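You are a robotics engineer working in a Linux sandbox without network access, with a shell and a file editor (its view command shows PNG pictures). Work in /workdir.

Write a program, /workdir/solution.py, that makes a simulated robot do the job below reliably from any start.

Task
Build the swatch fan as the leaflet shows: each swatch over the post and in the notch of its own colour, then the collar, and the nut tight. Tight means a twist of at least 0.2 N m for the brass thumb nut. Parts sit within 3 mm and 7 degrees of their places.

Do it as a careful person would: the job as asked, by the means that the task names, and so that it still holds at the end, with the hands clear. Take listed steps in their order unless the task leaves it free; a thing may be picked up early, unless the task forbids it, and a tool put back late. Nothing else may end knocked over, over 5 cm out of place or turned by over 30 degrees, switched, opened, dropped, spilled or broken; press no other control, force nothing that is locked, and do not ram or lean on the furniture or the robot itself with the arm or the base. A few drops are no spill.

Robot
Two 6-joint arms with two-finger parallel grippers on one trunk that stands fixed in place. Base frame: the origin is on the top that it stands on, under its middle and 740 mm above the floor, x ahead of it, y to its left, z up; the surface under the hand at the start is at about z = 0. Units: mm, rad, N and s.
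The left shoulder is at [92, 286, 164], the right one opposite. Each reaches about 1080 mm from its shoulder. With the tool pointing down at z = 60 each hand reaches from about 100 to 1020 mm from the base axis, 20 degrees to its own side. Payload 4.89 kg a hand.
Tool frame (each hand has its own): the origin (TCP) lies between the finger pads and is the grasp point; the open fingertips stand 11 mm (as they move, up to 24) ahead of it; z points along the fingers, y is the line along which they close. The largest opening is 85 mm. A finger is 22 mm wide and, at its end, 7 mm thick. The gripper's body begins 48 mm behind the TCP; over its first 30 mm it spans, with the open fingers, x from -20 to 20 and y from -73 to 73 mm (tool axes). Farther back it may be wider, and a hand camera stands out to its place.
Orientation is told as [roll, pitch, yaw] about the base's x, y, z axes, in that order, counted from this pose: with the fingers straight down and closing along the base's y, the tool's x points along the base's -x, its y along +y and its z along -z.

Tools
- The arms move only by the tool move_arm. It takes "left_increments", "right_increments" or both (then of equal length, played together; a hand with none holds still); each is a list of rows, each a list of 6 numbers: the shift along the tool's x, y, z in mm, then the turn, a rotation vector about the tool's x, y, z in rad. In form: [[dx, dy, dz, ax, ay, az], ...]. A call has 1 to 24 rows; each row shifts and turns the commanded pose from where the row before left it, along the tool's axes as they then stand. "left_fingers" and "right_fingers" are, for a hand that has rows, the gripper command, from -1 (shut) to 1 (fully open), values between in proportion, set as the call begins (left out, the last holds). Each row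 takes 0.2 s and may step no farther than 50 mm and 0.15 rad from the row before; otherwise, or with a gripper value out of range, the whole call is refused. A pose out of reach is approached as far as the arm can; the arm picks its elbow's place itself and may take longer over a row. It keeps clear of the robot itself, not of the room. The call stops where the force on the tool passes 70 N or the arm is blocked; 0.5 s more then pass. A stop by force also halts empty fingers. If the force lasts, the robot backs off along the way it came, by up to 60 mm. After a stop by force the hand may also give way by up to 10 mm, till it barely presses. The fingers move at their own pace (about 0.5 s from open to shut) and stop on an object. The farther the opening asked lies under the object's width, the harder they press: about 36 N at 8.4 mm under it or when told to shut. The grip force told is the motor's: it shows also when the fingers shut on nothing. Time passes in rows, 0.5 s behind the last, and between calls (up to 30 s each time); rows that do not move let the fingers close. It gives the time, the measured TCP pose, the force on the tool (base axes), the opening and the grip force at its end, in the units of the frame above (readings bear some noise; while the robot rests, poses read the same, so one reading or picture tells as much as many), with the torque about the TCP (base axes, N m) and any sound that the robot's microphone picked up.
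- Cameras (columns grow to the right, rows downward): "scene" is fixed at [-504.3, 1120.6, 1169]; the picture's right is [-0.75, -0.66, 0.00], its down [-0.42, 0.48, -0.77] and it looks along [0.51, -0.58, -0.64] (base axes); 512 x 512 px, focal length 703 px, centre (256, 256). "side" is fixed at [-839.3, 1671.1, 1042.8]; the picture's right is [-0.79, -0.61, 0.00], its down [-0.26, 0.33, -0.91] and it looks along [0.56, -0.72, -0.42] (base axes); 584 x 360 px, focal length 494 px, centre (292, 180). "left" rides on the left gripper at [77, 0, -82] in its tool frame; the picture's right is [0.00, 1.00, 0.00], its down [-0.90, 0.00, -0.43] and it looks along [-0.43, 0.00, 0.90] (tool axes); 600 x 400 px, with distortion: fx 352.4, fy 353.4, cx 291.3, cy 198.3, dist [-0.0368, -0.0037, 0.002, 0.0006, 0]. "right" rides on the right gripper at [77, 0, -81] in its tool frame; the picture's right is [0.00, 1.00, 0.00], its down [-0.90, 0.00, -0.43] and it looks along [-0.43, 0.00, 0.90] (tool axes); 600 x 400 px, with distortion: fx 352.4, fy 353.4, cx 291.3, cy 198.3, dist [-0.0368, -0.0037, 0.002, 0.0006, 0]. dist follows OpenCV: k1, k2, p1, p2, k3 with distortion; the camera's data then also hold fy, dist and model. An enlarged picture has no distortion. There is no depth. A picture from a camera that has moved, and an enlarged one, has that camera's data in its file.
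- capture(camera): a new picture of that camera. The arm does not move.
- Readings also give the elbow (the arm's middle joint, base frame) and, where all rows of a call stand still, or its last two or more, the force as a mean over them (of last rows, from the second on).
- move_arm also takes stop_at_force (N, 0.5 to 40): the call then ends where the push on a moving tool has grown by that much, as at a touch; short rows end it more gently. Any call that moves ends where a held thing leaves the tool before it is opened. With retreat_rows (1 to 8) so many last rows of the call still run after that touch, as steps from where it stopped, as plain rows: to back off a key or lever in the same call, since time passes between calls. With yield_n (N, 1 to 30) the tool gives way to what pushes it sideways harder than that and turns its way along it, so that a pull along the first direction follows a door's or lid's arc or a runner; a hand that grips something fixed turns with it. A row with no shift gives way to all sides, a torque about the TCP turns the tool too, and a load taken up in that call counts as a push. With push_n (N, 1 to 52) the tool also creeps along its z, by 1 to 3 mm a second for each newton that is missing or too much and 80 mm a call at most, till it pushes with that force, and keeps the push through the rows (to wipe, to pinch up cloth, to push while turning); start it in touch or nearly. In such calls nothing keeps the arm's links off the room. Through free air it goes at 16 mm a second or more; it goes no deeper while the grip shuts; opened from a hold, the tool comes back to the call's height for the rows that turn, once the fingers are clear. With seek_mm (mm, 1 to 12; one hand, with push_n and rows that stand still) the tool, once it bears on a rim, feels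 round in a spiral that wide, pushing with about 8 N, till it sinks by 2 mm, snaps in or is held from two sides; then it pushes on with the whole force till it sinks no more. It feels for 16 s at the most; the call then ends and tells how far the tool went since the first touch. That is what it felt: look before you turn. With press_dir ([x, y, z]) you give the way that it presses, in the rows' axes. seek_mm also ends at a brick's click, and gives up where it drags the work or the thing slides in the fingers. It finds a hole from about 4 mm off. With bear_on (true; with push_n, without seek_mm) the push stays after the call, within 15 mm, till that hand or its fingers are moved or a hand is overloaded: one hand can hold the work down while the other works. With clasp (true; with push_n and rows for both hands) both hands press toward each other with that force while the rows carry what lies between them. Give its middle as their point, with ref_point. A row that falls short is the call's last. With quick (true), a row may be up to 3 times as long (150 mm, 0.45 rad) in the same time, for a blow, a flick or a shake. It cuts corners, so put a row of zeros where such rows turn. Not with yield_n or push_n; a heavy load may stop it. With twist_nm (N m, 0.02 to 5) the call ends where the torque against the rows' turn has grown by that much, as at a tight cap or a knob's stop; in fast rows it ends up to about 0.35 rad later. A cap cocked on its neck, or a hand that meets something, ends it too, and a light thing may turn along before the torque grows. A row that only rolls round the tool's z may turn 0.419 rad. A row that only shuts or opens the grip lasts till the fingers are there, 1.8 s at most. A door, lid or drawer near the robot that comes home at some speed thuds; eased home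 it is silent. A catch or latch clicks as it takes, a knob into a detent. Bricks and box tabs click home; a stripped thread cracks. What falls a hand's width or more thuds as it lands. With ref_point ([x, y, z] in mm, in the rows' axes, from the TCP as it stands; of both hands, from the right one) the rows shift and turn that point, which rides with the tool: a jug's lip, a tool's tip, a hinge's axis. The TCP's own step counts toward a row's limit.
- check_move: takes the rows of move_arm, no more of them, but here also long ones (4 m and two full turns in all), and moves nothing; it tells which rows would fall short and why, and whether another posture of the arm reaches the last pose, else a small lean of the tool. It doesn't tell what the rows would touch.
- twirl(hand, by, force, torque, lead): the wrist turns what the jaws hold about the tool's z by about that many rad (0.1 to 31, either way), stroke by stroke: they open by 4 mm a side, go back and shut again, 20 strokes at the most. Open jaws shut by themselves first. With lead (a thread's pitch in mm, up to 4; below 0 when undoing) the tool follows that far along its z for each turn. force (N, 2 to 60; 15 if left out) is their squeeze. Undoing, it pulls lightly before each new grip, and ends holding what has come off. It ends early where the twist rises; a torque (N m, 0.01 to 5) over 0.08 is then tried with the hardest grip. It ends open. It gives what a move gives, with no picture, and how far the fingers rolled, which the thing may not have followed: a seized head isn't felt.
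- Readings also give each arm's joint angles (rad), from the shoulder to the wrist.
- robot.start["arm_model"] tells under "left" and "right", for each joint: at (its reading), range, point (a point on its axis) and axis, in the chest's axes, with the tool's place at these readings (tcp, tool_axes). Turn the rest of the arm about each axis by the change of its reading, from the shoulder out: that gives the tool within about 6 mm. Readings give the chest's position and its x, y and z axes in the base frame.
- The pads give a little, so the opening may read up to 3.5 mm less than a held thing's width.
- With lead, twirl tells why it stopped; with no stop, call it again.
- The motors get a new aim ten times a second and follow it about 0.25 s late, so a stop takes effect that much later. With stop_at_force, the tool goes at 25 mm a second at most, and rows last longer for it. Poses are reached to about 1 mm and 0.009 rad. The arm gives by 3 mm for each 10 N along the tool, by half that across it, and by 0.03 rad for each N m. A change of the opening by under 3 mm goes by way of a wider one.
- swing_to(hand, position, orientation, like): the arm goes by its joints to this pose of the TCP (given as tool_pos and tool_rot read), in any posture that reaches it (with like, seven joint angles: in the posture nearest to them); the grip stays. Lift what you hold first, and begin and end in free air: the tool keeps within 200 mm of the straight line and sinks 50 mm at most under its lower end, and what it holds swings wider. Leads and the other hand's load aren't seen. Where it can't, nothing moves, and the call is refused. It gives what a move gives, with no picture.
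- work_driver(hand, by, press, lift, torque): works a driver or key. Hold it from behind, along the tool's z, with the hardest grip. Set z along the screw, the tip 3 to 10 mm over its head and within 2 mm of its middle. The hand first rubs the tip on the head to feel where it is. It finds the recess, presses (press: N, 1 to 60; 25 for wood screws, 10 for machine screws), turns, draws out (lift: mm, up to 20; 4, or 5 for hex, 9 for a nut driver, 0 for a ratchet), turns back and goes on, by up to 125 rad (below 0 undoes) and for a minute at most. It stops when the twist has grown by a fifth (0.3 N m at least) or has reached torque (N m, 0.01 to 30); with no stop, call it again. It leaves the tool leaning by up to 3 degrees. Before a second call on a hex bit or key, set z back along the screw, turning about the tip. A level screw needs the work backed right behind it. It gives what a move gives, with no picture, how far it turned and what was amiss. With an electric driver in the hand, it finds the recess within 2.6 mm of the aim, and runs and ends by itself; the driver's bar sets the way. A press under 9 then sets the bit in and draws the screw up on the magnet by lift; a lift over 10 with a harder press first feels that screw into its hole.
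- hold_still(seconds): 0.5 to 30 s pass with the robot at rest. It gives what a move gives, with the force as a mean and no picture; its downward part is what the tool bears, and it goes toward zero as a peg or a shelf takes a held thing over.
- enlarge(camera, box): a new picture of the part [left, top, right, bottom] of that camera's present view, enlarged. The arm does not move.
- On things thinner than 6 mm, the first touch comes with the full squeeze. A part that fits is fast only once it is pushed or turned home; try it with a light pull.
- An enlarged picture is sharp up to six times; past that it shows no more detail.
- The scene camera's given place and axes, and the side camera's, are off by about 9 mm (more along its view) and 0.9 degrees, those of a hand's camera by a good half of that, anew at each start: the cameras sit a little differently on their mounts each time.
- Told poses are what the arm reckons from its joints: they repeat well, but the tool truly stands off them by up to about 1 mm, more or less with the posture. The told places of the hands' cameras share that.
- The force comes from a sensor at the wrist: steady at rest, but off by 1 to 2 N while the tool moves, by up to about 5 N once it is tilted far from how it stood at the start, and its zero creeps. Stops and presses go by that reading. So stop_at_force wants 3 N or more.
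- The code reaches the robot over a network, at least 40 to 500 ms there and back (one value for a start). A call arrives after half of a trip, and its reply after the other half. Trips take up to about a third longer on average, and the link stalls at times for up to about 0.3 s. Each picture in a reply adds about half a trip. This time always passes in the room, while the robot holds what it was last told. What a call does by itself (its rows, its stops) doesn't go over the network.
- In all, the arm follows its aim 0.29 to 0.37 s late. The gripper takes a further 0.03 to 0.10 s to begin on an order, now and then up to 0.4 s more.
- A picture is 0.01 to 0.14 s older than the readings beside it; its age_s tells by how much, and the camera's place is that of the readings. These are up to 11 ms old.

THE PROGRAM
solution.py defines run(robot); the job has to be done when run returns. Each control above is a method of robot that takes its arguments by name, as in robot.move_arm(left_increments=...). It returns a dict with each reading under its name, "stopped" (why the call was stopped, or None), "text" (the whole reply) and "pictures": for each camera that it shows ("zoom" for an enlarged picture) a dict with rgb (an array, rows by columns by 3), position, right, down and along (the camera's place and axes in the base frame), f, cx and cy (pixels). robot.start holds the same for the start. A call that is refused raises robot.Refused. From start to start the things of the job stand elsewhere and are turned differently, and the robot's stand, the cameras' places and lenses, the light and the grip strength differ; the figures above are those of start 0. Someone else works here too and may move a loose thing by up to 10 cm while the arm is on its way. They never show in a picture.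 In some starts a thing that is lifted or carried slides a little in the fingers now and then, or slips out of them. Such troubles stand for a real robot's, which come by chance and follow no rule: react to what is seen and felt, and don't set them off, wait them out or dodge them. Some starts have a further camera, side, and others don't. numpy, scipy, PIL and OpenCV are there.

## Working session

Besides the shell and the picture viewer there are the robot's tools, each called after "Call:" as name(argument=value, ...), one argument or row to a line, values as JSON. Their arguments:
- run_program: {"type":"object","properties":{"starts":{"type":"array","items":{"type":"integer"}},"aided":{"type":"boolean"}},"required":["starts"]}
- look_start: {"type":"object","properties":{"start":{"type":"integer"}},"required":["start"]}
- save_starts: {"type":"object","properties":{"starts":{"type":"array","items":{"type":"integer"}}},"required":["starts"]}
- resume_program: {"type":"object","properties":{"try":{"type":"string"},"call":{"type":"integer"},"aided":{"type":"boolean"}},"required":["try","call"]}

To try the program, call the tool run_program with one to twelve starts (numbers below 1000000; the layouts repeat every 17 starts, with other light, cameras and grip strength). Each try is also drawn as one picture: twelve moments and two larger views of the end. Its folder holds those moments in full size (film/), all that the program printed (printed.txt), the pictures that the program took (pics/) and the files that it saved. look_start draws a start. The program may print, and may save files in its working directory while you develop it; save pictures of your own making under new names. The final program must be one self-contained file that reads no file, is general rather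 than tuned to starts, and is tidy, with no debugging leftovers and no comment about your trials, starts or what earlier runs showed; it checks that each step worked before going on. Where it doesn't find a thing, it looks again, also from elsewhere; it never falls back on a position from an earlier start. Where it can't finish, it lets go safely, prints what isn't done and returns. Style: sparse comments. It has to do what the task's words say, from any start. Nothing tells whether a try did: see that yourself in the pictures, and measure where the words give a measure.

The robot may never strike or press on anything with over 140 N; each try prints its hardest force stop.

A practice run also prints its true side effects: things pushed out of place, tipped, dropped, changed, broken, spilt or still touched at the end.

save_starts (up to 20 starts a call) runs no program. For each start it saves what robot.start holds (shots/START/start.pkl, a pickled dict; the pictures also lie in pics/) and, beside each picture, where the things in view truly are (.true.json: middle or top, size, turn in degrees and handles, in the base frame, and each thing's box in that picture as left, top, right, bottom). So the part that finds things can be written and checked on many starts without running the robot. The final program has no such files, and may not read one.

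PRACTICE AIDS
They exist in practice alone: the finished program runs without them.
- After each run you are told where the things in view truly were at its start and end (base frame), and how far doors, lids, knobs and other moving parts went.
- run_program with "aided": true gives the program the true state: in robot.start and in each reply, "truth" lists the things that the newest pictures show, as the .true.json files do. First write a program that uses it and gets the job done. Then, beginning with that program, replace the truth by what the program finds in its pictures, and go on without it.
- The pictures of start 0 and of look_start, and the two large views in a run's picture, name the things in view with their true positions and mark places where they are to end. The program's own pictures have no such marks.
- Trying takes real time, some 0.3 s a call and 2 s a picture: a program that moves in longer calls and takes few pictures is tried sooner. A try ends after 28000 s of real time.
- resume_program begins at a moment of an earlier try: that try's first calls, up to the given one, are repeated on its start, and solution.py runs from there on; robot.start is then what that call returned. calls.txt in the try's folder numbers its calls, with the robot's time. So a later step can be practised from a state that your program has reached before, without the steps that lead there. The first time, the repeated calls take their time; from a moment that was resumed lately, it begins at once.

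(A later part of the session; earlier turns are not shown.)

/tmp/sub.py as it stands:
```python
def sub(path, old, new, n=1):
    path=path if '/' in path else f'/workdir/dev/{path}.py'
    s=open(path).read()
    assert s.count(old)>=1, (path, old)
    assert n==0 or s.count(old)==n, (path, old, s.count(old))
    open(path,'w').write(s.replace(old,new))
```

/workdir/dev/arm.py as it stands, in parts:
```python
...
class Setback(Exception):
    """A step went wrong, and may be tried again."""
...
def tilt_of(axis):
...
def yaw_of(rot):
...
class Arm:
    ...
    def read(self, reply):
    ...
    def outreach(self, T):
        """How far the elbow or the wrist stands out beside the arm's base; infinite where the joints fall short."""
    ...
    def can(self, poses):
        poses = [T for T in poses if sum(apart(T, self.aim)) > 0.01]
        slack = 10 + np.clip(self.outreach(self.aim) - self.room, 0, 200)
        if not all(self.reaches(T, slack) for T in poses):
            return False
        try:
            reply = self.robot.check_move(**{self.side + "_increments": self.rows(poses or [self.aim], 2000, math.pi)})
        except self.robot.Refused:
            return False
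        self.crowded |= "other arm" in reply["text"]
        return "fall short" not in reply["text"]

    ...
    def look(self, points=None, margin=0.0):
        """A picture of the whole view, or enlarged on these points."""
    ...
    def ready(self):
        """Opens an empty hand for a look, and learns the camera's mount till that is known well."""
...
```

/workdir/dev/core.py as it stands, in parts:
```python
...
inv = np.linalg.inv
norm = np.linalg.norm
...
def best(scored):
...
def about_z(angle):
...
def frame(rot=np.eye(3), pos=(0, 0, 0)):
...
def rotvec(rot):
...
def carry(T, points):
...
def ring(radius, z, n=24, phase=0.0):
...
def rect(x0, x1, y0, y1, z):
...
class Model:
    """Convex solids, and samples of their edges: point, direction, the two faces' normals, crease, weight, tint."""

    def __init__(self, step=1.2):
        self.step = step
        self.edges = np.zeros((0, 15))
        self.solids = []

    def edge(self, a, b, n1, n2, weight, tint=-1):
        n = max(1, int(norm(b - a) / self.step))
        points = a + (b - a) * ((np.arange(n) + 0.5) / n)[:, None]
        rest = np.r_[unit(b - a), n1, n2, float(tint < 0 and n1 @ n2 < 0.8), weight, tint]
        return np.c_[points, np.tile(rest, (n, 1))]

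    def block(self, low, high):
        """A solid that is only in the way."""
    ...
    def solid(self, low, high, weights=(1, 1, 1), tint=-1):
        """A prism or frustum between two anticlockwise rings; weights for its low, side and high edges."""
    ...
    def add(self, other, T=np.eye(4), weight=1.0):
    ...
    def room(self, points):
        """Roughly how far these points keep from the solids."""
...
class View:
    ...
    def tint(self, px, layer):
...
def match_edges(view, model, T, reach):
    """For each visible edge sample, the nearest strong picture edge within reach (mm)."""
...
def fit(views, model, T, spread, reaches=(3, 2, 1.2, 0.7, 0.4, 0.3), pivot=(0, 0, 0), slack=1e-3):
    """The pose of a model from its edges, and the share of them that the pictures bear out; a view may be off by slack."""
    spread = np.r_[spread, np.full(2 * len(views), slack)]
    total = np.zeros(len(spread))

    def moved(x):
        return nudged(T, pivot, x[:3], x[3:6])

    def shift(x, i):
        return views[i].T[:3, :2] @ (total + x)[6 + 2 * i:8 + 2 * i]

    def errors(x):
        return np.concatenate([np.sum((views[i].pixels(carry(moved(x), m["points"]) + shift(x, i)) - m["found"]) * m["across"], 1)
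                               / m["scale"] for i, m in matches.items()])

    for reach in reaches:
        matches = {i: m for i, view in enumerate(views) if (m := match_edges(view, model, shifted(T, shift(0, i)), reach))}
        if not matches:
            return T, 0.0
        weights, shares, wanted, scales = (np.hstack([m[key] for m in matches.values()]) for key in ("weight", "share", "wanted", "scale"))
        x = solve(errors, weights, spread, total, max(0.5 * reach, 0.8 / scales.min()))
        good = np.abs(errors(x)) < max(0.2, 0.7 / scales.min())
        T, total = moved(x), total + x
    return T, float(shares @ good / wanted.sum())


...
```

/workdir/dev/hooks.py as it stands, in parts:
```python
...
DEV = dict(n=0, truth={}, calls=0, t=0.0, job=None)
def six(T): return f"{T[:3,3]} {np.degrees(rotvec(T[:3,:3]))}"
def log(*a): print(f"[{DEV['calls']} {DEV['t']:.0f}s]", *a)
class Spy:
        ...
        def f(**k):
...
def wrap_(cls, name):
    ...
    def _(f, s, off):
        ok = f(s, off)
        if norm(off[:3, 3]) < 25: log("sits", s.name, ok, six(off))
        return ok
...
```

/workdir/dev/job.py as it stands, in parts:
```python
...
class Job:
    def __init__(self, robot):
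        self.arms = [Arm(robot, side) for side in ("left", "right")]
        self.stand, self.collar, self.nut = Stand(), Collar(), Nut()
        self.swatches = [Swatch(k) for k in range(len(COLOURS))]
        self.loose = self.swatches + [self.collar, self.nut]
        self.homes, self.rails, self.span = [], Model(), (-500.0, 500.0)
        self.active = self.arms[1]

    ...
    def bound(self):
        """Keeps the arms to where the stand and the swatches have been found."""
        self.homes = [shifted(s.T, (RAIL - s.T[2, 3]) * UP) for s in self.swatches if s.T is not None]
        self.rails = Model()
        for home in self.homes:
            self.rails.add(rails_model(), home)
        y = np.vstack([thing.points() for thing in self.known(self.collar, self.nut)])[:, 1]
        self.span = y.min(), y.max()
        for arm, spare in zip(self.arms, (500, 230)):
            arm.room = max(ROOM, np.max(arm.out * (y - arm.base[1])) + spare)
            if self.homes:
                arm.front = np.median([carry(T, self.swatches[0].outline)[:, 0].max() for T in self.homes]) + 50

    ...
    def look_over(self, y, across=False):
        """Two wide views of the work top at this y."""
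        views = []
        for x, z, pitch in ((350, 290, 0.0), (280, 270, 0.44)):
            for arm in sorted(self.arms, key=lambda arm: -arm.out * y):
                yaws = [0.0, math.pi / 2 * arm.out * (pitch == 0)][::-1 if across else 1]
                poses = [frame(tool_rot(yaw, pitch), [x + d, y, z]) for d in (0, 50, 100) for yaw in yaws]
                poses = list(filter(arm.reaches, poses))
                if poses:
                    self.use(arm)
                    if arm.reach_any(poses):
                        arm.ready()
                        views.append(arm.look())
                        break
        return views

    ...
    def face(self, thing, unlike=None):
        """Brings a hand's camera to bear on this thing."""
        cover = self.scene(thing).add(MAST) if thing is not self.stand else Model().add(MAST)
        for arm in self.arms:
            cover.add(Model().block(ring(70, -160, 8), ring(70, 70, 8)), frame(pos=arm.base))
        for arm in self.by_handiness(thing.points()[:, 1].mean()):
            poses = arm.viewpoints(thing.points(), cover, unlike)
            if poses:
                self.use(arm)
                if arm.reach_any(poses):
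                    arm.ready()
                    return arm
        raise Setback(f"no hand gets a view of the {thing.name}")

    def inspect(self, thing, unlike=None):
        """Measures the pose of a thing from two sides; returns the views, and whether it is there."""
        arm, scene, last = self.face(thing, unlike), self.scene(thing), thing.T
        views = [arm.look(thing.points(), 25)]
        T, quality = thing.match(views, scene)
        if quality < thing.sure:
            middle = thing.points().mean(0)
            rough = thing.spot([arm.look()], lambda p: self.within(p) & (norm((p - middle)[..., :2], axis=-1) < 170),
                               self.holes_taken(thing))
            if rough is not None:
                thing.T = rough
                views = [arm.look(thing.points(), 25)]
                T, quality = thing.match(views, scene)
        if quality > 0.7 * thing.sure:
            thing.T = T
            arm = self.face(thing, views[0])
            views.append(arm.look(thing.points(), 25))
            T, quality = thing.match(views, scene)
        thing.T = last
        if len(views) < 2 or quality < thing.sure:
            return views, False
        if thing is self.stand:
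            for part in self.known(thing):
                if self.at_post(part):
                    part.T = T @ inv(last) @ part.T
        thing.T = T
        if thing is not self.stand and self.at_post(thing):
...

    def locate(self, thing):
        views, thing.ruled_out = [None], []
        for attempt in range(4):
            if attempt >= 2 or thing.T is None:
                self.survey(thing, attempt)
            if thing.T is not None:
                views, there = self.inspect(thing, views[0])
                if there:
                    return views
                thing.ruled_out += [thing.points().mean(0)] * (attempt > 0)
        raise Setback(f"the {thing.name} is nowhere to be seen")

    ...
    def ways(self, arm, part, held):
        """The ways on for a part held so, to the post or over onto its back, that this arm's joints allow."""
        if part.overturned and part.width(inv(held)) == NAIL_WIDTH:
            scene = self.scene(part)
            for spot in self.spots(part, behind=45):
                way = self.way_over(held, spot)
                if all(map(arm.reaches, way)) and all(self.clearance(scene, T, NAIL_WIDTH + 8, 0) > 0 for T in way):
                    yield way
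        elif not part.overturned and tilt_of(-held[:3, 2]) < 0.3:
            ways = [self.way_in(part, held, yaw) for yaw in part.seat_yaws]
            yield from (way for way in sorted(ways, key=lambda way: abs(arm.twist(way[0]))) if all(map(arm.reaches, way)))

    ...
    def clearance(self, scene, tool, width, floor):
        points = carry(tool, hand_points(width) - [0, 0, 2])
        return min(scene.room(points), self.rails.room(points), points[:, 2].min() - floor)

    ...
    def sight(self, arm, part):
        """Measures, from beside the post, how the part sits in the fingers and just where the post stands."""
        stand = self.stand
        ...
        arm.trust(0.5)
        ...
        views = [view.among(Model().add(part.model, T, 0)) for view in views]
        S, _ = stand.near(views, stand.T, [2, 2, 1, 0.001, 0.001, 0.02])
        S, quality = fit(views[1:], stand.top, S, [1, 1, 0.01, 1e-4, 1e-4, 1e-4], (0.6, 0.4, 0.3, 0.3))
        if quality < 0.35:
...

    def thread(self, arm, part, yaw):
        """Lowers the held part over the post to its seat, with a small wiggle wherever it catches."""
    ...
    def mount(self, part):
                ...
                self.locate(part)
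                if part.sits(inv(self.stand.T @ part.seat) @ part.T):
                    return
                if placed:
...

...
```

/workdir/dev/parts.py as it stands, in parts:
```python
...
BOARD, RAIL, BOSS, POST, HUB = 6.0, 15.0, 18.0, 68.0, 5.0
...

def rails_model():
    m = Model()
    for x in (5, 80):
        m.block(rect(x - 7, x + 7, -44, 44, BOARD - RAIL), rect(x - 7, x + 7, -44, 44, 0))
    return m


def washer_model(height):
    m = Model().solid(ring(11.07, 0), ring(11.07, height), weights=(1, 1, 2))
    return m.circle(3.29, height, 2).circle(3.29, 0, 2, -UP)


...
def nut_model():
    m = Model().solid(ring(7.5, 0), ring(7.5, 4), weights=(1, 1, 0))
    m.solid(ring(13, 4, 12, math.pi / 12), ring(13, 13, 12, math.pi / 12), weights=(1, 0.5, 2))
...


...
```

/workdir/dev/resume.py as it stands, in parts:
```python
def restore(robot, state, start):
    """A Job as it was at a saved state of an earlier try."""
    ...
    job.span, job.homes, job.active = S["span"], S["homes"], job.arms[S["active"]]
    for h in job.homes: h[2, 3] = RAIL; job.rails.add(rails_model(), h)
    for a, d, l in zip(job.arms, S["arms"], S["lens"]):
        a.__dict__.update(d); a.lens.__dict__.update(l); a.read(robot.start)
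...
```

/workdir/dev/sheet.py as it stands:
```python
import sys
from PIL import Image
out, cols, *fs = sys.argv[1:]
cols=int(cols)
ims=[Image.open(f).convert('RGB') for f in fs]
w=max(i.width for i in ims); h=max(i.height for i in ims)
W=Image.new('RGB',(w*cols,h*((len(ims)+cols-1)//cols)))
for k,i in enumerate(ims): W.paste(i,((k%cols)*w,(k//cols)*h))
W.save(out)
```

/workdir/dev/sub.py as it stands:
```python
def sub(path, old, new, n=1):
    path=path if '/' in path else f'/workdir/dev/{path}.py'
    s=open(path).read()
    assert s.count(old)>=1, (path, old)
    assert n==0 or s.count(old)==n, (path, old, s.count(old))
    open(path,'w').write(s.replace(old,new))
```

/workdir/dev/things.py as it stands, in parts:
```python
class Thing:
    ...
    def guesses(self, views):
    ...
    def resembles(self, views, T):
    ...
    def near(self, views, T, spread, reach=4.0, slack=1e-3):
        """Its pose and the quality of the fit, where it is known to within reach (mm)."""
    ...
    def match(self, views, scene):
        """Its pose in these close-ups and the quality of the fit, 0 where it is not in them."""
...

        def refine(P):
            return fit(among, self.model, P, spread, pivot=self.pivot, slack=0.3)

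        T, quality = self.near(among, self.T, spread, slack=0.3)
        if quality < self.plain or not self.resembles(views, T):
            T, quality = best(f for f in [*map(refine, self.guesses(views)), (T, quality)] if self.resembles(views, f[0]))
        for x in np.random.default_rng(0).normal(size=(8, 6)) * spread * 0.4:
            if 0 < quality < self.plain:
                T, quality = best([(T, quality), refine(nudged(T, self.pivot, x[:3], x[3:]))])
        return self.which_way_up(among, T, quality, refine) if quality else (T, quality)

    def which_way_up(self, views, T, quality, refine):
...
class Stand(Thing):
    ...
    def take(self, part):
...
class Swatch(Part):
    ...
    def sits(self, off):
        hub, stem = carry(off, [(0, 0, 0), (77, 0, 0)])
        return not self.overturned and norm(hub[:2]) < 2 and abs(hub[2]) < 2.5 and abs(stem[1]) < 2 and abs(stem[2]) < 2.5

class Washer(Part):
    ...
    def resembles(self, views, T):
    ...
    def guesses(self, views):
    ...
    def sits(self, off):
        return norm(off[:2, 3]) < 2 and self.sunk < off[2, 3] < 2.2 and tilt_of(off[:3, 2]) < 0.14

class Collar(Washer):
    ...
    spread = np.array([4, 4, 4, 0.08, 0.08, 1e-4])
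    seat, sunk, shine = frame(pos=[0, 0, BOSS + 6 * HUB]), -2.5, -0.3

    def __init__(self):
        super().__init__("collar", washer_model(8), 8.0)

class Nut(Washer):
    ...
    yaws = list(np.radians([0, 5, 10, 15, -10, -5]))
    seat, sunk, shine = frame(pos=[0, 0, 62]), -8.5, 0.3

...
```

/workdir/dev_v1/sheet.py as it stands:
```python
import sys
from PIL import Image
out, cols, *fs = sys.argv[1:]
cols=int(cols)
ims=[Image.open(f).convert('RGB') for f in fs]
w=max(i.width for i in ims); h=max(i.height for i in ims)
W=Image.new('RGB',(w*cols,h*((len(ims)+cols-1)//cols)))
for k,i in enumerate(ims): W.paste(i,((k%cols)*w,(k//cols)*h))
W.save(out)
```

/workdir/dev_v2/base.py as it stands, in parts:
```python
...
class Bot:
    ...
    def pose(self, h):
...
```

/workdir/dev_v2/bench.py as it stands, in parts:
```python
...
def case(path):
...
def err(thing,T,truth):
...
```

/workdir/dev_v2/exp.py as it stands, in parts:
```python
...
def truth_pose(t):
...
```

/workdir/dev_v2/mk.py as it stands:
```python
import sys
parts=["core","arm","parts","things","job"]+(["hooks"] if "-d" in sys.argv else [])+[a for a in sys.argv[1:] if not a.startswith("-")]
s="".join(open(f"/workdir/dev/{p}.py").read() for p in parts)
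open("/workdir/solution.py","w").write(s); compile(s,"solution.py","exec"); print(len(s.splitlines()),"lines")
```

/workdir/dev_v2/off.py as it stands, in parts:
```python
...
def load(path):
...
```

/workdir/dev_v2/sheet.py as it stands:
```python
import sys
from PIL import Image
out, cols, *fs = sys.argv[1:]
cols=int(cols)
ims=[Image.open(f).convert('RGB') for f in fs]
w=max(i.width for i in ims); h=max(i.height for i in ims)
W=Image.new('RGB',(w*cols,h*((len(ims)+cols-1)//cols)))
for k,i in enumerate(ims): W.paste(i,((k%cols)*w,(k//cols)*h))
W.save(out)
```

```bash
cd /workdir; ls runs/039_start48/film; sed -n 440,460p runs/039_start48/calls.txt; python3 dev/sheet.py /tmp/s.jpg 2 runs/039_start48/dbg_067* runs/039_start48/dbg_068* runs/039_start48/dbg_091* runs/039_start48/dbg_092* runs/039_start48/dbg_093*; python3 - <<'E'
import pickle
for n in (66,71,78,87,89,95,97):
    d=pickle.load(open(f'/workdir/runs/039_start48/m_{n:03d}.pkl','rb')); print(n,d[4].get('swatch stand'),d[4].get('brass thumb nut'))
E
```

```text
00_0s.png
01_47s.png
02_105s.png
03_158s.png
04_234s.png
05_329s.png
06_510s.png
07_702s.png
08_869s.png
09_1019s.png
10_1298s.png
11_1480s.png
440 862.0 s check_move
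441 863.7 s move_arm
442 869.3 s move_arm
443 870.2 s move_arm
444 870.4 s enlarge
445 871.9 s move_arm
446 874.0 s move_arm
447 903.0 s twirl
448 904.4 s move_arm
449 904.6 s check_move
450 904.7 s check_move
451 904.8 s check_move
452 904.9 s check_move
453 905.1 s check_move
454 905.2 s check_move
455 906.7 s move_arm
456 908.9 s move_arm
457 909.0 s enlarge
458 909.4 s check_move
459 912.0 s move_arm
460 913.7 s move_arm
66 {'name': 'swatch stand', 'centre': [85.0, 206.0, 38.0], 'size': [192.0, 137.0, 68.0], 'yaw': -114.0, 'tilt': 3, 'foot_top_z': [-2.0, 78.0]} {'name': 'brass thumb nut', 'centre': [50.0, 220.0, 70.0], 'size': [26.0, 26.0, 13.0], 'yaw': -136.0, 'tilt': 3, 'foot_top_z': [62.0, 78.0]}
71 {'name': 'swatch stand', 'centre': [67.0, 209.0, 37.0], 'size': [192.0, 137.0, 68.0], 'yaw': -112.0, 'tilt': 3, 'foot_top_z': [-2.0, 76.0]} {'name': 'brass thumb nut', 'centre': [31.0, 223.0, 70.0], 'size': [26.0, 26.0, 13.0], 'yaw': -139.0, 'tilt': 3, 'foot_top_z': [62.0, 77.0]}
78 {'name': 'swatch stand', 'centre': [60.0, 218.0, 37.0], 'size': [192.0, 137.0, 68.0], 'yaw': -119.0, 'tilt': 3, 'foot_top_z': [-2.0, 76.0]} {'name': 'brass thumb nut', 'centre': [106.0, 193.0, 195.0], 'size': [26.0, 26.0, 13.0], 'yaw': 105.0, 'tilt': 9, 'foot_top_z': [186.0, 205.0]}
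87 {'name': 'swatch stand', 'centre': [60.0, 218.0, 37.0], 'size': [192.0, 137.0, 68.0], 'yaw': -119.0, 'tilt': 3, 'foot_top_z': [-2.0, 76.0]} {'name': 'brass thumb nut', 'centre': [26.0, 236.0, 70.0], 'size': [26.0, 26.0, 13.0], 'yaw': -20.0, 'tilt': 3, 'foot_top_z': [62.0, 77.0]}
89 {'name': 'swatch stand', 'centre': [60.0, 218.0, 37.0], 'size': [192.0, 137.0, 68.0], 'yaw': -119.0, 'tilt': 3, 'foot_top_z': [-2.0, 76.0]} {'name': 'brass thumb nut', 'centre': [26.0, 236.0, 70.0], 'size': [26.0, 26.0, 13.0], 'yaw': -20.0, 'tilt': 3, 'foot_top_z': [62.0, 77.0]}
95 {'name': 'swatch stand', 'centre': [55.0, 213.0, 37.0], 'size': [192.0, 137.0, 68.0], 'yaw': -133.0, 'tilt': 3, 'foot_top_z': [-3.0, 76.0]} {'name': 'brass thumb nut', 'centre': [27.0, 238.0, 64.0], 'size': [26.0, 26.0, 13.0], 'yaw': -65.0, 'tilt': 3, 'foot_top_z': [56.0, 71.0]}
97 {'name': 'swatch stand', 'centre': [55.0, 213.0, 37.0], 'size': [192.0, 137.0, 68.0], 'yaw': -133.0, 'tilt': 3, 'foot_top_z': [-3.0, 76.0]} {'name': 'brass thumb nut', 'centre': [27.0, 238.0, 64.0], 'size': [26.0, 26.0, 13.0], 'yaw': -65.0, 'tilt': 3, 'foot_top_z': [56.0, 71.0]}
```

View /tmp/s.jpg

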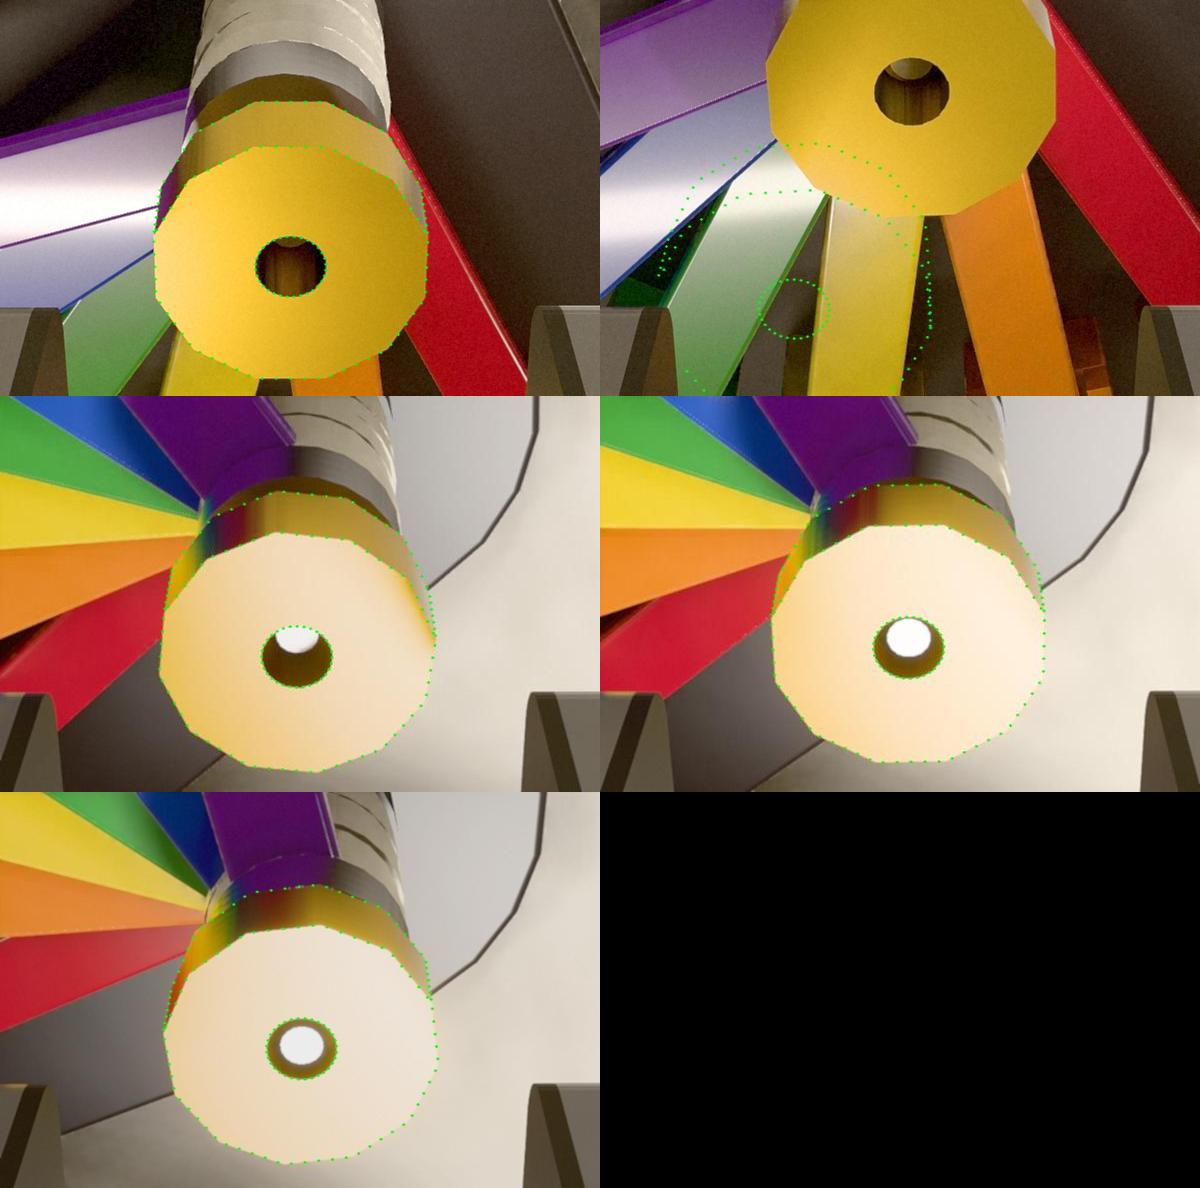

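```bash
cd /workdir
python3 - <<'E'
exec(open('dev/sub.py').read())
# A
sub('core','''        self.step = step
        self.edges = np.zeros((0, 15))
''','''        self.step, self.least = step, least
        self.edges = np.zeros((0, 15))
''')
sub('core','''    """Convex solids, and samples of their edges: point, direction, the two faces' normals, crease, weight, tint."""

    def __init__(self, step=1.2):''','''    """Convex solids, and samples of their edges: point, direction, the two faces' normals, crease, weight, tint.

    A view that shows less weight of edges than least bears it out only in part.
    """

    def __init__(self, step=1.2, least=0.0):''')
sub('core','''        weights, shares, wanted, scales = (np.hstack([m[key] for m in matches.values()]) for key in ("weight", "share", "wanted", "scale"))''',
'''        weights, shares, scales = (np.hstack([m[key] for m in matches.values()]) for key in ("weight", "share", "scale"))''')
sub('core','''    return T, float(shares @ good / wanted.sum())''','''    wanted = sum(max(model.least, matches[i]["wanted"] if i in matches else 0) for i in range(len(views)))
    return T, float(shares @ good / wanted)''')
sub('parts','''def washer_model(height):
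    m = Model().solid(''','''def washer_model(height, least=0.0):
    m = Model(least=least).solid(''')
sub('parts','m = Model().solid(ring(7.5, 0)','m = Model(least=160).solid(ring(7.5, 0)')
sub('things','washer_model(8), 8.0)','washer_model(8, 160), 8.0)')
sub('things','''        def refine(P):
            return fit(among, self.model, P, spread, pivot=self.pivot, slack=0.3)

        T, quality = self.near(among, self.T, spread, slack=0.3)
        if quality < self.plain or not self.resembles(views, T):
            T, quality = best(f for f in [*map(refine, self.guesses(views)), (T, quality)] if self.resembles(views, f[0]))
''','''        def refine(P):
            return fit(among, self.model, P, spread, pivot=self.pivot, slack=0.3)

        def possible(P):
            points = carry(P, self.model.edges[::5, :3])
            return (-15 < points[:, 2].min() < RAIL + 10 or scene.room(points) < 25) and self.resembles(views, P)

        T, quality = self.near(among, self.T, spread, slack=0.3)
        if quality < self.plain or not possible(T):
            T, quality = best(f for f in [*map(refine, self.guesses(views)), (T, quality)] if possible(f[0]))
''')
# B
sub('arm','''        slack = 10 + np.clip(self.outreach(self.aim) - self.room, 0, 200)''','''        slack = 10 + np.clip(self.outreach(self.aim) - self.room, 0, 600)''')
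E
python3 - <<'E'
exec(open('/workdir/dev/bench.py').read().split('if __name__')[0])
for p in ['runs/039_start34/m_046.pkl']:
    thing,V,scene,truth,Told,q=case('/workdir/'+p)
    thing.T=truth_pose(truth['steel collar']); 
    for VV in (V[:1],V[1:],V):
        T,q=thing.match(VV,scene); print(q,err(thing,T,truth))
        among=[v.among(scene) for v in VV]; print('near',thing.near(among,thing.T,thing.spread,slack=.3)[1],[round(match_edges(v,thing.model,thing.T,.3)['wanted']) for v in among])
E
grep -h "_tool_pos\|tool_rot" runs/039_start36/pics/*.json | head; ls runs/039_start36/pics
```

```text
0.7067440587297543 [ 1.8  -0.81  3.97]
near 0.6257781715122694 [194]
0.9293777593171474 [ 0.55  0.65 -0.54]
near 0.9293777593171474 [194]
0.7319047309304636 [ 1.13  0.39 -0.53]
near 0.7288617418752503 [194, 194]
000_left.json
000_left.png
000_right.json
000_right.png
000_scene.json
000_scene.png
000_side.json
000_side.png
```

Call:
save_starts(
  starts=[36,53,70,87,104,121,138,155,172,189],
)

```text
shots/36: start.pkl, pics/000_scene.true.json, pics/000_right.true.json, pics/000_left.true.json, pics/000_side.true.json
shots/53: start.pkl, pics/000_scene.true.json, pics/000_right.true.json, pics/000_left.true.json, pics/000_side.true.json
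shots/70: start.pkl, pics/000_scene.true.json, pics/000_right.true.json, pics/000_left.true.json, pics/000_side.true.json
shots/87: start.pkl, pics/000_scene.true.json, pics/000_right.true.json, pics/000_left.true.json, pics/000_side.true.json
shots/104: start.pkl, pics/000_scene.true.json, pics/000_right.true.json, pics/000_left.true.json, pics/000_side.true.json
shots/121: start.pkl, pics/000_scene.true.json, pics/000_right.true.json, pics/000_left.true.json, pics/000_side.true.json
shots/138: start.pkl, pics/000_scene.true.json, pics/000_right.true.json, pics/000_left.true.json, pics/000_side.true.json
shots/155: start.pkl, pics/000_scene.true.json, pics/000_right.true.json, pics/000_left.true.json, pics/000_side.true.json
shots/172: start.pkl, pics/000_scene.true.json, pics/000_right.true.json, pics/000_left.true.json, pics/000_side.true.json
shots/189: start.pkl, pics/000_scene.true.json, pics/000_right.true.json, pics/000_left.true.json, pics/000_side.true.json
```

```bash
cd /workdir; cat dev/mock.py dev/mock2.py; python3 - <<'E'
import pickle,glob
for s in sorted(int(p.split('/')[-1]) for p in glob.glob('/workdir/shots/*') if p.split('/')[-1].isdigit()):
    d=pickle.load(open(f'/workdir/shots/{s}/start.pkl','rb')); print(s,s%17,d['left_tool_pos'],d['left_tool_rot'],d['right_tool_pos'],d['right_tool_rot'])
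E
```

```text
exec(open('/workdir/dev/off.py').read())
class Fake:
    class Refused(Exception): pass
    def __init__(s, start): s.start=start
    def check_move(s, **k): return dict(text="")
def job_for(l):
    job=Job(Fake(pickle.load(open(f'/workdir/shots/{l}/start.pkl','rb'))))
    def play(a):
        def f(poses,*x,**k):
            if poses: a.aim=a.pose=poses[-1]
            return True
        return f
    for a in job.arms: a.play=play(a); a.ready=lambda:None; a.look=(lambda a:lambda *x:(a.side[0],a.aim[:3,3].round().tolist()))(a)
    return job
def fill(job,l):
    V,truth=survey(l+17)
    for t in [job.stand]+job.loose:
        key={"collar":"steel collar","nut":"brass thumb nut","stand":"swatch stand"}.get(t.name,t.name); t.T=truth_pose(truth[key])
    job.bound()
if __name__=="__main__":
  for l in range(17):
    job=job_for(l); job.draw_back()
    print(l,[a.aim[:3,3].round().tolist() for a in job.arms],job.look_over(-200),job.look_over(200))
    fill(job,l)
    low,high=job.span
    print("   ",[(round(a.room),round(a.front)) for a in job.arms],[len(job.look_over(y,ac)) for ac,ys in ((0,[low+130,high-130]),(1,[(low+high)/2,low+50,high-50])) for y in ys])
    out=[]
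    for t in [job.stand]+job.loose:
        try:
            a=job.face(t); v=type("V",(),{})(); v.eye=(a.aim@a.camera)[:3,3]; b=job.face(t,v); m=t.points().mean(0)
            o=f"{a.side[0]}{b.side[0]}{math.degrees(math.acos(unit(v.eye-m)@unit((b.aim@b.camera)[:3,3]-m))):.0f}"
        except Setback as e: o="NOVIEW"
        if t is not job.stand:
            try:
                a,g=job.plan(t,t.grips()); o+=f" {a.side[0]}{g[0,3]:.0f}{'f' if g[0,0]>0 and t in job.swatches else ''}{'' if job.seat_yaws(a,t,inv(g)) else ' RELAY'}{' lean' if abs(g[2,2])<.99 else ''}"
            except Setback as e: o+=" NOPLAN"
        out.append(o)
    print("   ",out)
import sys,time
exec(open('/workdir/dev/mock.py').read().split('if __name__')[0])
def six(T): return f"{T[:3,3].round()} {np.degrees(rotvec(T[:3,:3])).round()}"
for l in map(int,sys.argv[1:]) if sys.argv[1:] else range(17):
    job=job_for(l); job.draw_back(); fill(job,l); out=[]
    for a in job.arms: a.fingers=lambda w:None
    t0=time.process_time()
    for t in job.loose:
        try:
            a,g=job.plan(t); out.append(f"{a.side[0]}{g[0,3]:.0f}{'f' if g[0,0]>0 and t in job.swatches else ''}{'' if any(job.ways(a,t,inv(g))) else ' RELAY'}{f' lean{tilt_of(-g[:3,2]):.2f}' if abs(g[2,2])<.99 else ''}")
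        except Setback as e: out.append("NOPLAN")
    print(l,out,f"{time.process_time()-t0:.1f}s")
    for k in (0,3,5):
        t=job.swatches[k]; job.loose=job.swatches[k:]+[job.collar,job.nut]; t0=time.process_time()
        t.T=job.stand.T@frame(about_z(0.3)@turn([0,-0.3,0]),[10,-25,10]); t.overturned=True; steps=[]
        try:
            for i in range(4):
                a,g=job.plan(t); a.aim=a.pose=t.T@g; a.load,a.held,a.grasp=t,inv(g),t.width(g)
                way=job.way(a,t,a.held)
                if way:
                    steps.append(f"FLIP {a.side[0]} lean {tilt_of(-g[:3,2]):.1f}{'f' if g[0,0]>0 else ''} to {way[-1][:2,3].round()} tw {a.twist(a.aim):.1f}->{a.twist(way[0]):.1f}"); a.load=None; break
                job.set_down(a); t.T=shifted(t.T,UP*21*(t.T[2,3]<0)); t.T[2,3]=RAIL if min(norm((carry(t.T,(43,0,0))-carry(h,(43,0,0)))[:2]) for h in job.homes)<5 else BOARD
                steps.append(f"relay {a.side[0]} {t.T[:3,3].round()} yaw {yaw_of(t.T[:3,:3]):.1f}")
        except Setback as e: steps.append(str(e))
        t.overturned=False
        for a in job.arms: a.load=None
        print("    ",k,steps,f"{time.process_time()-t0:.1f}s")
0 0 [588.3, 409.6, 275.4] [0.002, 0.002, 0.004] [559.3, -45.6, 272.0] [0.0, 0.0, 0.0]
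1 1 [631.2, 449.4, 253.9] [0.0, -0.002, 0.0] [547.2, -119.3, 305.9] [-0.002, 0.002, 0.0]
2 2 [471.0, -59.5, 274.7] [0.0, 0.0, 0.0] [377.5, -414.9, 335.3] [0.0, -0.002, 0.002]
3 3 [508.3, 443.4, 309.3] [-0.002, 0.0, 0.002] [552.7, -94.7, 307.3] [0.002, -0.002, 0.0]
4 4 [539.9, 473.4, 292.8] [0.0, 0.0, 0.0] [378.9, -85.6, 338.1] [0.0, 0.0, 0.0]
5 5 [451.0, 434.4, 295.8] [0.0, 0.0, 0.0] [386.7, -35.3, 339.0] [0.0, -0.002, 0.0]
6 6 [516.3, 584.0, 287.8] [0.0, 0.0, 0.0] [560.1, -25.8, 304.1] [0.002, 0.0, 0.0]
7 7 [364.7, 514.9, 251.2] [0.004, -0.005, 0.0] [387.7, 24.3, 321.1] [0.0, 0.0, 0.0]
8 8 [585.9, 358.3, 286.0] [-0.002, 0.0, 0.002] [372.2, -112.0, 342.7] [0.0, 0.0, -0.002]
9 9 [515.3, 221.9, 312.9] [0.0, 0.0, 0.0] [339.1, -189.5, 345.3] [0.0, 0.0, 0.0]
10 10 [490.3, 349.2, 259.4] [0.0, 0.0, 0.0] [634.0, -84.1, 246.4] [0.002, 0.0, 0.002]
11 11 [413.0, 234.4, 347.8] [0.0, 0.0, -0.002] [525.7, -196.2, 250.6] [0.0, 0.0, 0.0]
12 12 [392.9, 267.5, 350.4] [0.002, 0.0, -0.002] [557.0, -66.4, 285.2] [0.0, 0.0, 0.0]
13 13 [423.8, 214.4, 346.8] [0.0, 0.001, 0.0] [530.2, -183.4, 289.1] [0.002, 0.0, -0.002]
14 14 [271.7, 388.7, 351.0] [0.002, -0.002, 0.002] [471.8, 50.5, 225.3] [0.0, 0.0, 0.0]
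15 15 [419.3, 222.5, 339.2] [0.0, 0.0, 0.0] [513.6, -225.8, 274.0] [0.0, 0.0, 0.0]
16 16 [690.3, 385.3, 266.9] [0.0, 0.0, 0.0] [550.1, -111.2, 259.4] [0.0, 0.0, 0.0]
36 2 [471.5, -54.5, 297.0] [0.0, 0.0, 0.0] [206.8, -922.7, 309.0] [0.0, 0.0, -0.002]
53 2 [469.3, -70.2, 256.7] [0.0, 0.0, 0.0] [208.2, -916.5, 314.7] [-0.002, -0.002, 0.0]
70 2 [474.1, -23.1, 225.8] [0.0, 0.0, 0.0] [395.7, -480.1, 265.8] [0.0, 0.0, 0.002]
87 2 [471.2, -55.7, 294.4] [0.0, -0.002, 0.0] [207.8, -911.1, 297.0] [0.0, 0.0, 0.0]
104 2 [383.7, -61.0, 282.6] [0.0, 0.0, 0.002] [207.1, -924.7, 317.6] [0.0, 0.0, 0.0]
121 2 [560.7, -25.0, 311.8] [0.004, 0.0, 0.0] [350.9, -894.7, 277.3] [0.0, 0.0, 0.002]
138 2 [474.4, -21.5, 247.1] [0.0, 0.0, 0.0] [377.3, -415.1, 331.9] [0.0, 0.0, 0.0]
155 2 [473.0, -44.3, 276.8] [0.0, 0.002, 0.002] [208.0, -915.6, 300.1] [0.0, 0.0, 0.0]
172 2 [383.6, -59.5, 305.1] [-0.002, 0.0, 0.0] [420.5, -447.1, 308.4] [0.0, 0.0, 0.0]
189 2 [472.4, -49.9, 288.4] [0.0, 0.0, 0.002] [351.2, -892.4, 261.3] [0.0, 0.0, 0.0]
```

```bash
cd /workdir; python3 - <<'E'
exec(open('dev/sub.py').read())
# locate goes on when no view is to be had
sub('job','''            if thing.T is not None:
                views, there = self.inspect(thing, views[0])
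                if there:
                    return views
                thing.ruled_out += [thing.points().mean(0)] * (attempt > 0)
''','''            if thing.T is not None:
                views, there = self.inspect(thing, views[0])
                if there:
                    return views
                thing.ruled_out += [thing.points().mean(0)] * (attempt > 0)
''')
sub('job','''                    arm.ready()
                    return arm
        raise Setback(f"no hand gets a view of the {thing.name}")
''','''                    arm.ready()
                    return arm
        return None
''')
sub('job','''        """Brings a hand's camera to bear on this thing."""''','''        """Brings a hand's camera to bear on this thing; returns that arm, if any."""''')
sub('job','''        arm, scene, last = self.face(thing, unlike), self.scene(thing), thing.T
        views = [arm.look(thing.points(), 25)]''','''        arm, scene, last = self.face(thing, unlike) or self.face(thing), self.scene(thing), thing.T
        if not arm:
            return [None], False
        views = [arm.look(thing.points(), 25)]''')
sub('job','''            thing.T = T
            arm = self.face(thing, views[0])
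            views.append(arm.look(thing.points(), 25))
            T, quality = thing.match(views, scene)
''','''            thing.T = T
            if arm := self.face(thing, views[0]):
                views.append(arm.look(thing.points(), 25))
                T, quality = thing.match(views, scene)
''')
# board as an obstacle
sub('job','''        self.rails = Model()
        for home in self.homes:
            self.rails.add(rails_model(), home)
''','''        self.board = board_model(self.homes) if self.homes else Model()
''')
sub('job','self.homes, self.rails, self.span','self.homes, self.board, self.span')
sub('job','self.rails.room','self.board.room',0)
sub('parts','''def rails_model():
    m = Model()
    for x in (5, 80):
        m.block(rect(x - 7, x + 7, -44, 44, BOARD - RAIL), rect(x - 7, x + 7, -44, 44, 0))
    return m
''','''def board_model(homes):
    """The work board, with its rails under the swatches that lie at these poses."""
    m, rails = Model(), Model()
    for x in (5, 80):
        rails.block(rect(x - 7, x + 7, -44, 44, BOARD - RAIL), rect(x - 7, x + 7, -44, 44, 0))
    for home in homes:
        m.add(rails, home)
    middle = frame(about_z(np.median([yaw_of(T[:3, :3]) for T in homes])), np.mean(homes, 0)[:3, 3] * [1, 1, 0])
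    return m.block(*(carry(middle, rect(-120, 180, -390, 390, z)) for z in (-10, BOARD)))
''')
sub('resume','''    for h in job.homes: h[2, 3] = RAIL; job.rails.add(rails_model(), h)''','''    for h in job.homes: h[2, 3] = RAIL
    job.board = board_model(job.homes)''')
# sits
sub('things','''        return not self.overturned and norm(hub[:2]) < 2 and abs(hub[2]) < 2.5 and abs(stem[1]) < 2 and abs(stem[2]) < 2.5''',
'''        return not self.overturned and max(norm(hub[:2]), abs(stem[1])) < 4 and max(abs(hub[2]), abs(stem[2])) < 2.5''')
sub('things','''        return norm(off[:2, 3]) < 2 and self.sunk < off[2, 3] < 2.2 and tilt_of(off[:3, 2]) < 0.14''',
'''        return norm(off[:2, 3]) < 4 and self.levels[0] < off[2, 3] < self.levels[1] and tilt_of(off[:3, 2]) < 0.14''')
sub('things','seat, sunk, shine = frame(pos=[0, 0, BOSS + 6 * HUB]), -2.5, -0.3','seat, levels, shine = frame(pos=[0, 0, BOSS + 6 * HUB]), (-3.5, 2.2), -0.3')
sub('things','seat, sunk, shine = frame(pos=[0, 0, 62]), -8.5, 0.3','seat, levels, shine = frame(pos=[0, 0, 62]), (-9.5, 4.0), 0.3')
# twirl room
sub('job','''        """The ways on for a part held so, to the post or over onto its back, that this arm's joints allow."""
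        if part.overturned and''','''        """The ways on for a part held so that this arm's joints allow: round on the post, over onto its back, to the post."""
        if self.seated(part):
            way = [part.T @ frame(about_z(angle)) @ inv(held) for angle in 0.9 * np.array([0, 1, 2, 3, 1, -1, -2, -3])]
            if all(map(arm.reaches, way)):
                yield way
        elif part.overturned and''')
sub('job','''    def locate(self, thing):''','''    def seated(self, part):
        return part.sits(inv(self.stand.T @ part.seat) @ part.T)

    def locate(self, thing):''')
sub('job','''                if part.sits(inv(self.stand.T @ part.seat) @ part.T):
                    return''','''                if self.seated(part):
                    return''')
# sight with a free tilt
sub('job','''        S, _ = stand.near(views, stand.T, [2, 2, 1, 0.001, 0.001, 0.02])
''','''        S, quality = stand.near(views, stand.T, [2, 2, 1, 0.001, 0.001, 0.02])
        tipped, better = fit(views, stand.model, S, [2, 2, 2, 0.03, 0.03, 0.02], pivot=stand.pivot)
        S = tipped if better > quality + 0.1 else S
''')
sub('hooks','''        if norm(off[:3, 3]) < 25: log("sits", s.name, ok, six(off))''','''        if norm(off[:3, 3]) < 25 and traceback.extract_stack()[-4].name == "mount": log("sits", s.name, ok, six(off))''')
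E
cat > dev/x_drift.py <<'E'


def run(robot):
    import builtins
    out, real = open("log.txt", "w"), builtins.print
    def quiet(*a, **k):
        real(*a, **k, file=out); out.flush()
        if not str(a[0]).startswith("["): real(f"[{DEV['calls']}]", *a, **k)
    globals()["print"] = quiet
    robot, job = restore(robot, "/workdir/runs/039_start41/state_red.pkl", 41)
    @wrap_(Arm, "play")
    def _(f, s, poses, *a, **k):
        ok = f(s, poses, *a, **k)
        if s.load and "thread" in [fr.name for fr in traceback.extract_stack()]:
            seat = job.stand.T @ s.load.seat; R = seat[:3, :3].T; r = s.reply
            log("      pose-aim", R @ (s.pose - s.aim)[:3, 3], "rot", R @ rotvec(s.pose[:3, :3] @ s.aim[:3, :3].T) * 1000, "aim", (inv(seat) @ s.aim @ s.held)[:3, 3], "F", R @ r[s.side + "_force"], "M", R @ r[s.side + "_moment"], (r["stopped"] or "")[:20] + (r["stopped"] or "")[120:])
        return ok
    for part in job.swatches[:2]:
        job.mount(part); job.loose.remove(part); job.stand.take(part)
E
python3 dev/mk.py -d resume x_drift; grep -n "hand_points\b" dev/job.py | head -3; sed -n 30,36p runs/039_start41/calls.txt
```

```text
1730 lines
200:        points = carry(tool, hand_points(width) - [0, 0, 2])
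341:            lowest = carry(T, part.model.edges[:, :3])[:, 2].min(), carry(tool, hand_points(arm.grasp))[:, 2].min()
30 61.0 s check_move
31 67.1 s move_arm
32 69.4 s move_arm
33 69.8 s enlarge
34 70.9 s check_move
35 76.5 s move_arm
36 77.0 s check_move
```

Call:
resume_program(
  try="039_start41",
  call=33,
  aided=true,
)

```text
start 41: the program ran to its end; ended at 372 s after 125 calls; force stops 0; side effects: none; picture: runs/041_start41/film.png
truly, at the start (base frame, mm): swatch stand middle [109.0, 187.0, 37.0], turned -74.0 degrees; red swatch middle [362.0, -60.0, 18.0], turned -90.0 degrees; orange swatch middle [360.0, 380.0, 18.0], turned -90.0 degrees; yellow swatch middle [362.0, -180.0, 18.0], turned -90.0 degrees; green swatch middle [360.0, 440.0, 18.0], turned -90.0 degrees; blue swatch middle [362.0, -120.0, 18.0], turned -90.0 degrees; purple swatch middle [361.0, 320.0, 18.0], turned -90.0 degrees; steel collar middle [281.0, 504.0, 10.0], turned 83.0 degrees; brass thumb nut middle [211.0, -121.0, 13.0], turned -29.0 degrees; grey work board middle [330.0, 130.0, 8.0], turned -90.0 degrees; swatch fan leaflet middle [619.0, 119.0, 133.0], turned -90.0 degrees
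truly, at the end (base frame, mm): swatch stand middle [110.0, 189.0, 37.0], turned -75.0 degrees; red swatch middle [101.0, 235.0, 23.0], turned -25.0 degrees; orange swatch middle [117.0, 222.0, 29.0], turned -45.0 degrees; yellow swatch middle [362.0, -180.0, 18.0], turned -90.0 degrees; green swatch middle [360.0, 440.0, 18.0], turned -90.0 degrees; blue swatch middle [362.0, -120.0, 18.0], turned -90.0 degrees; purple swatch middle [361.0, 320.0, 18.0], turned -90.0 degrees; steel collar middle [281.0, 504.0, 10.0], turned 83.0 degrees; brass thumb nut middle [211.0, -121.0, 13.0], turned -29.0 degrees; grey work board middle [330.0, 130.0, 8.0], turned -90.0 degrees
[128] Trying again: the orange swatch does not go down the post.
```

```bash
cd /workdir; grep -v "match\|sight orange\|inspect" runs/041_start41/log.txt | cut -c1-260
```

```text
[33 0s] ===== red swatch
[56 110s] plan red swatch right [30.   0.  22.9] [0. 0. 0.] twist -0.61 cpu 0.2
[59 117s] #503 approach red swatch q=0.94 moved [ 0.32  0.11 -0.21] [ 0.01 -0.3  -0.05]
[63 127s]    holding 11.9 grip N 20.8
[67 133s] #504 sight red swatch q=0.88 moved [-0.17  0.24  1.81] [0.14 3.29 0.36]
[67 133s] #505 sight stand q=0.66 moved [ 0.02 -0.24  0.63] [-0.02  0.01 -0.11]
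[67 133s]    sight stand fit q=0.67 [ 75.92 175.95   1.89] [-1.51 -2.2  16.11]
[67 133s]    sight stand fit q=0.49 [ 76.1  176.14   1.67] [-1.38 -2.33 16.11]
[68 136s]       pose-aim [0.45 0.01 0.91] rot [ 3.11 -0.77 -2.85] aim [ 0.  0. 54.] F [ 0.13 -0.07  0.4 ] M [-0.    0.03 -0.01] 
[69 142s]    down [ 0.45  0.06 36.16] stop
[69 142s]       pose-aim [ 0.43 -0.1  -0.  ] rot [ 3.11 -0.77 -2.85] aim [-0.   -0.   36.18] F [-1.32  0.5   0.23] M [-0.02 -0.07 -0.01] stopped in row 24 (re row's line, as far along as the tool got
[70 147s]       pose-aim [1.16 0.25 0.74] rot [ 2.12  1.24 -2.82] aim [-0.    0.   34.96] F [-0.41 -0.08  0.1 ] M [ 0.02 -0.06  0.01] 
[71 149s]    down [ 1.1   0.26 33.45] stop
[71 149s]       pose-aim [ 1.15  0.13 -0.  ] rot [ 2.12  2.23 -2.77] aim [ 0.    0.   33.39] F [-0.72 -0.11  0.2 ] M [ 0.03 -0.14  0.  ] stopped in row 5 (ri row's line, as far along as the tool got
[72 154s]       pose-aim [ 1.47  0.45 -0.15] rot [ 1.11 -5.03  2.84] aim [-0.   -0.   32.25] F [-1.17  0.88  0.54] M [-0.08 -0.1  -0.01] 
[73 159s]    down [ 1.81  0.65 16.85] stop
[73 159s]       pose-aim [1.7  0.61 0.  ] rot [ 3.1  -4.95  0.96] aim [-0.    0.   16.99] F [-0.77  0.75  0.04] M [ 0.04 -0.   -0.02] stopped in row 22 (re row's line, as far along as the tool got
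[74 164s]       pose-aim [ 2.21  0.26 -0.38] rot [3.12 3.95 3.37] aim [ 0.    0.   15.65] F [-1.58  2.56  0.52] M [ 0.08 -0.07 -0.07] 
[75 170s]    down [2.68 0.33 0.37] stop
[75 170s]       pose-aim [ 2.61  0.27 -0.  ] rot [ 1.11 -2.85 -1.06] aim [-0.    0.    0.46] F [-0.71  1.03  1.75] M [-0.06 -0.04 -0.05] stopped in row 22 (re row's line, as far along as the tool got
[88 202s] sits red swatch True [ 0.52  0.38 -0.51] [1.17 0.6  0.49]
[88 202s] ===== orange swatch
[109 233s] plan orange swatch right [30.   0.  22.9] [  0.   0. 180.] twist 2.06 cpu 0.2
[113 245s] #510 approach orange swatch q=0.94 moved [-0.53 -0.58  1.43] [-0.02 -0.04 -0.12]
[117 255s]    holding 11.9 grip N 20.7
[121 260s] #517 sight stand q=0.59 moved [-0.82 -0.49  0.8 ] [ 0.01  0.   -0.48]
[121 260s]    sight stand fit q=0.59 [ 76.18 178.42   1.52] [-0.82 -2.54 14.51]
[121 260s]    sight stand fit q=0.49 [ 76.24 178.23   1.15] [-1.22 -2.47 14.49]
[122 265s]       pose-aim [ 0.13 -0.13  0.27] rot [ 2.78 -1.15 -2.18] aim [-0.  0. 49.] F [-0.62  0.03  0.72] M [-0.01 -0.08 -0.02] 
[123 268s]    down [ 0.13  0.14 44.44] stop
[123 268s]       pose-aim [ 0.1   0.01 -0.  ] rot [ 2.78 -1.15 -2.18] aim [-0.    0.   44.47] F [-0.82  0.07  1.52] M [-0.02 -0.05 -0.  ] stopped in row 10 (re row's line, as far along as the tool got
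[124 272s]       pose-aim [-0.06  1.    1.08] rot [-0.22  3.84 -1.97] aim [ 0.    0.   43.24] F [-0.49 -0.43  3.3 ] M [-0.05  0.03  0.02] 
[125 274s]    down [-0.31  0.85 44.37] stop
[125 274s]       pose-aim [-0.27  0.79  0.  ] rot [-0.22  1.84 -2.06] aim [ 0.    0.   44.31] F [ 0.25 -0.29  1.78] M [0.01 0.07 0.  ] stopped in row 4 (ri row's line, as far along as the tool got
[126 279s]       pose-aim [-0.55  1.07  1.06] rot [-1.18  4.75  0.07] aim [ 0.    0.   43.17] F [-1.55 -0.1   3.63] M [ 0.08  0.11 -0.03] 
[127 281s]    down [-0.74  0.93 44.18] stop
[127 281s]       pose-aim [-0.7   0.94  0.  ] rot [-0.18  1.76 -0.06] aim [ 0.    0.   44.13] F [ 0.25 -0.42  1.58] M [ 0.03  0.07 -0.01] stopped in row 4 (ri row's line, as far along as the tool got
[128 287s]       pose-aim [-0.05  0.3   1.3 ] rot [-2.13 -2.33  1.76] aim [ 0.    0.   42.98] F [ 0.72 -1.63  3.42] M [0.06 0.06 0.03] 
Trying again: the orange swatch does not go down the post.
[141 315s] #526 sight stand q=0.59 moved [ 0.16  0.07 -0.28] [ 0.    0.   -0.29]
[141 315s]    sight stand fit q=0.60 [ 76.19 178.61   1.73] [-0.81 -2.5  14.48]
[141 315s]    sight stand fit q=0.47 [ 76.28 178.56   1.69] [-0.9  -2.48 14.48]
[142 320s]       pose-aim [ 0.65  0.43 -0.04] rot [ 0.53 -2.27  3.37] aim [ 0. -0. 49.] F [-1.39 -0.32  0.72] M [ 0.02 -0.16 -0.01] 
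[145 336s]    down [-1.43  0.62 -0.49] stop
[145 336s]       pose-aim [-1.48  0.71  0.  ] rot [ 0.53 -2.27  3.37] aim [-0.   -0.   -0.43] F [0.17 0.1  1.1 ] M [-0.03  0.01  0.01] stopped in row 17 (re row's line, as far along as the tool got
[158 371s] sits orange swatch True [-0.79  0.2   0.3 ] [ 0.04  1.02 -0.01]
```

```bash
cd /workdir; cat > solution.py <<'E'
import numpy as np
np.set_printoptions(precision=3, suppress=True)
def run(robot):
    r = robot.move_arm(right_increments=[[40,0,0,0,0,0]]*4+[[0]*6]*2)
    def test(name, row, calls, **k):
        nonlocal r
        p0, a0 = np.array(r["right_tool_pos"]), np.array(r["right_tool_rot"])
        out = []
        for _ in range(calls):
            r = robot.move_arm(right_increments=[row]*24, **k); out.append(np.round(np.array(r["right_tool_pos"])-p0,1).tolist())
        print(name, row, k, "want", np.array(row)*24*calls, "got", out, np.array(r["right_tool_rot"])-a0, r["stopped"])
    test("a", [0.04,0,0.8,0,0,0], 4)
    test("b", [-0.04,0,-0.8,0,0,0], 4)
    test("c", [0.04,0,0.8,0,0,0], 4, stop_at_force=6)
    test("d", [-0.04,0,-0.8,0,0,0], 4, stop_at_force=6)
    test("e", [0.14,0,0.8,0,0,0], 3, stop_at_force=6)
    test("f", [0,0.04,-0.8,0,0,0], 3, stop_at_force=6)
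    test("g", [0,0,0.3,0,0,0.0004], 4)
    print(r["text"])
E
```

```text
(no output)
```

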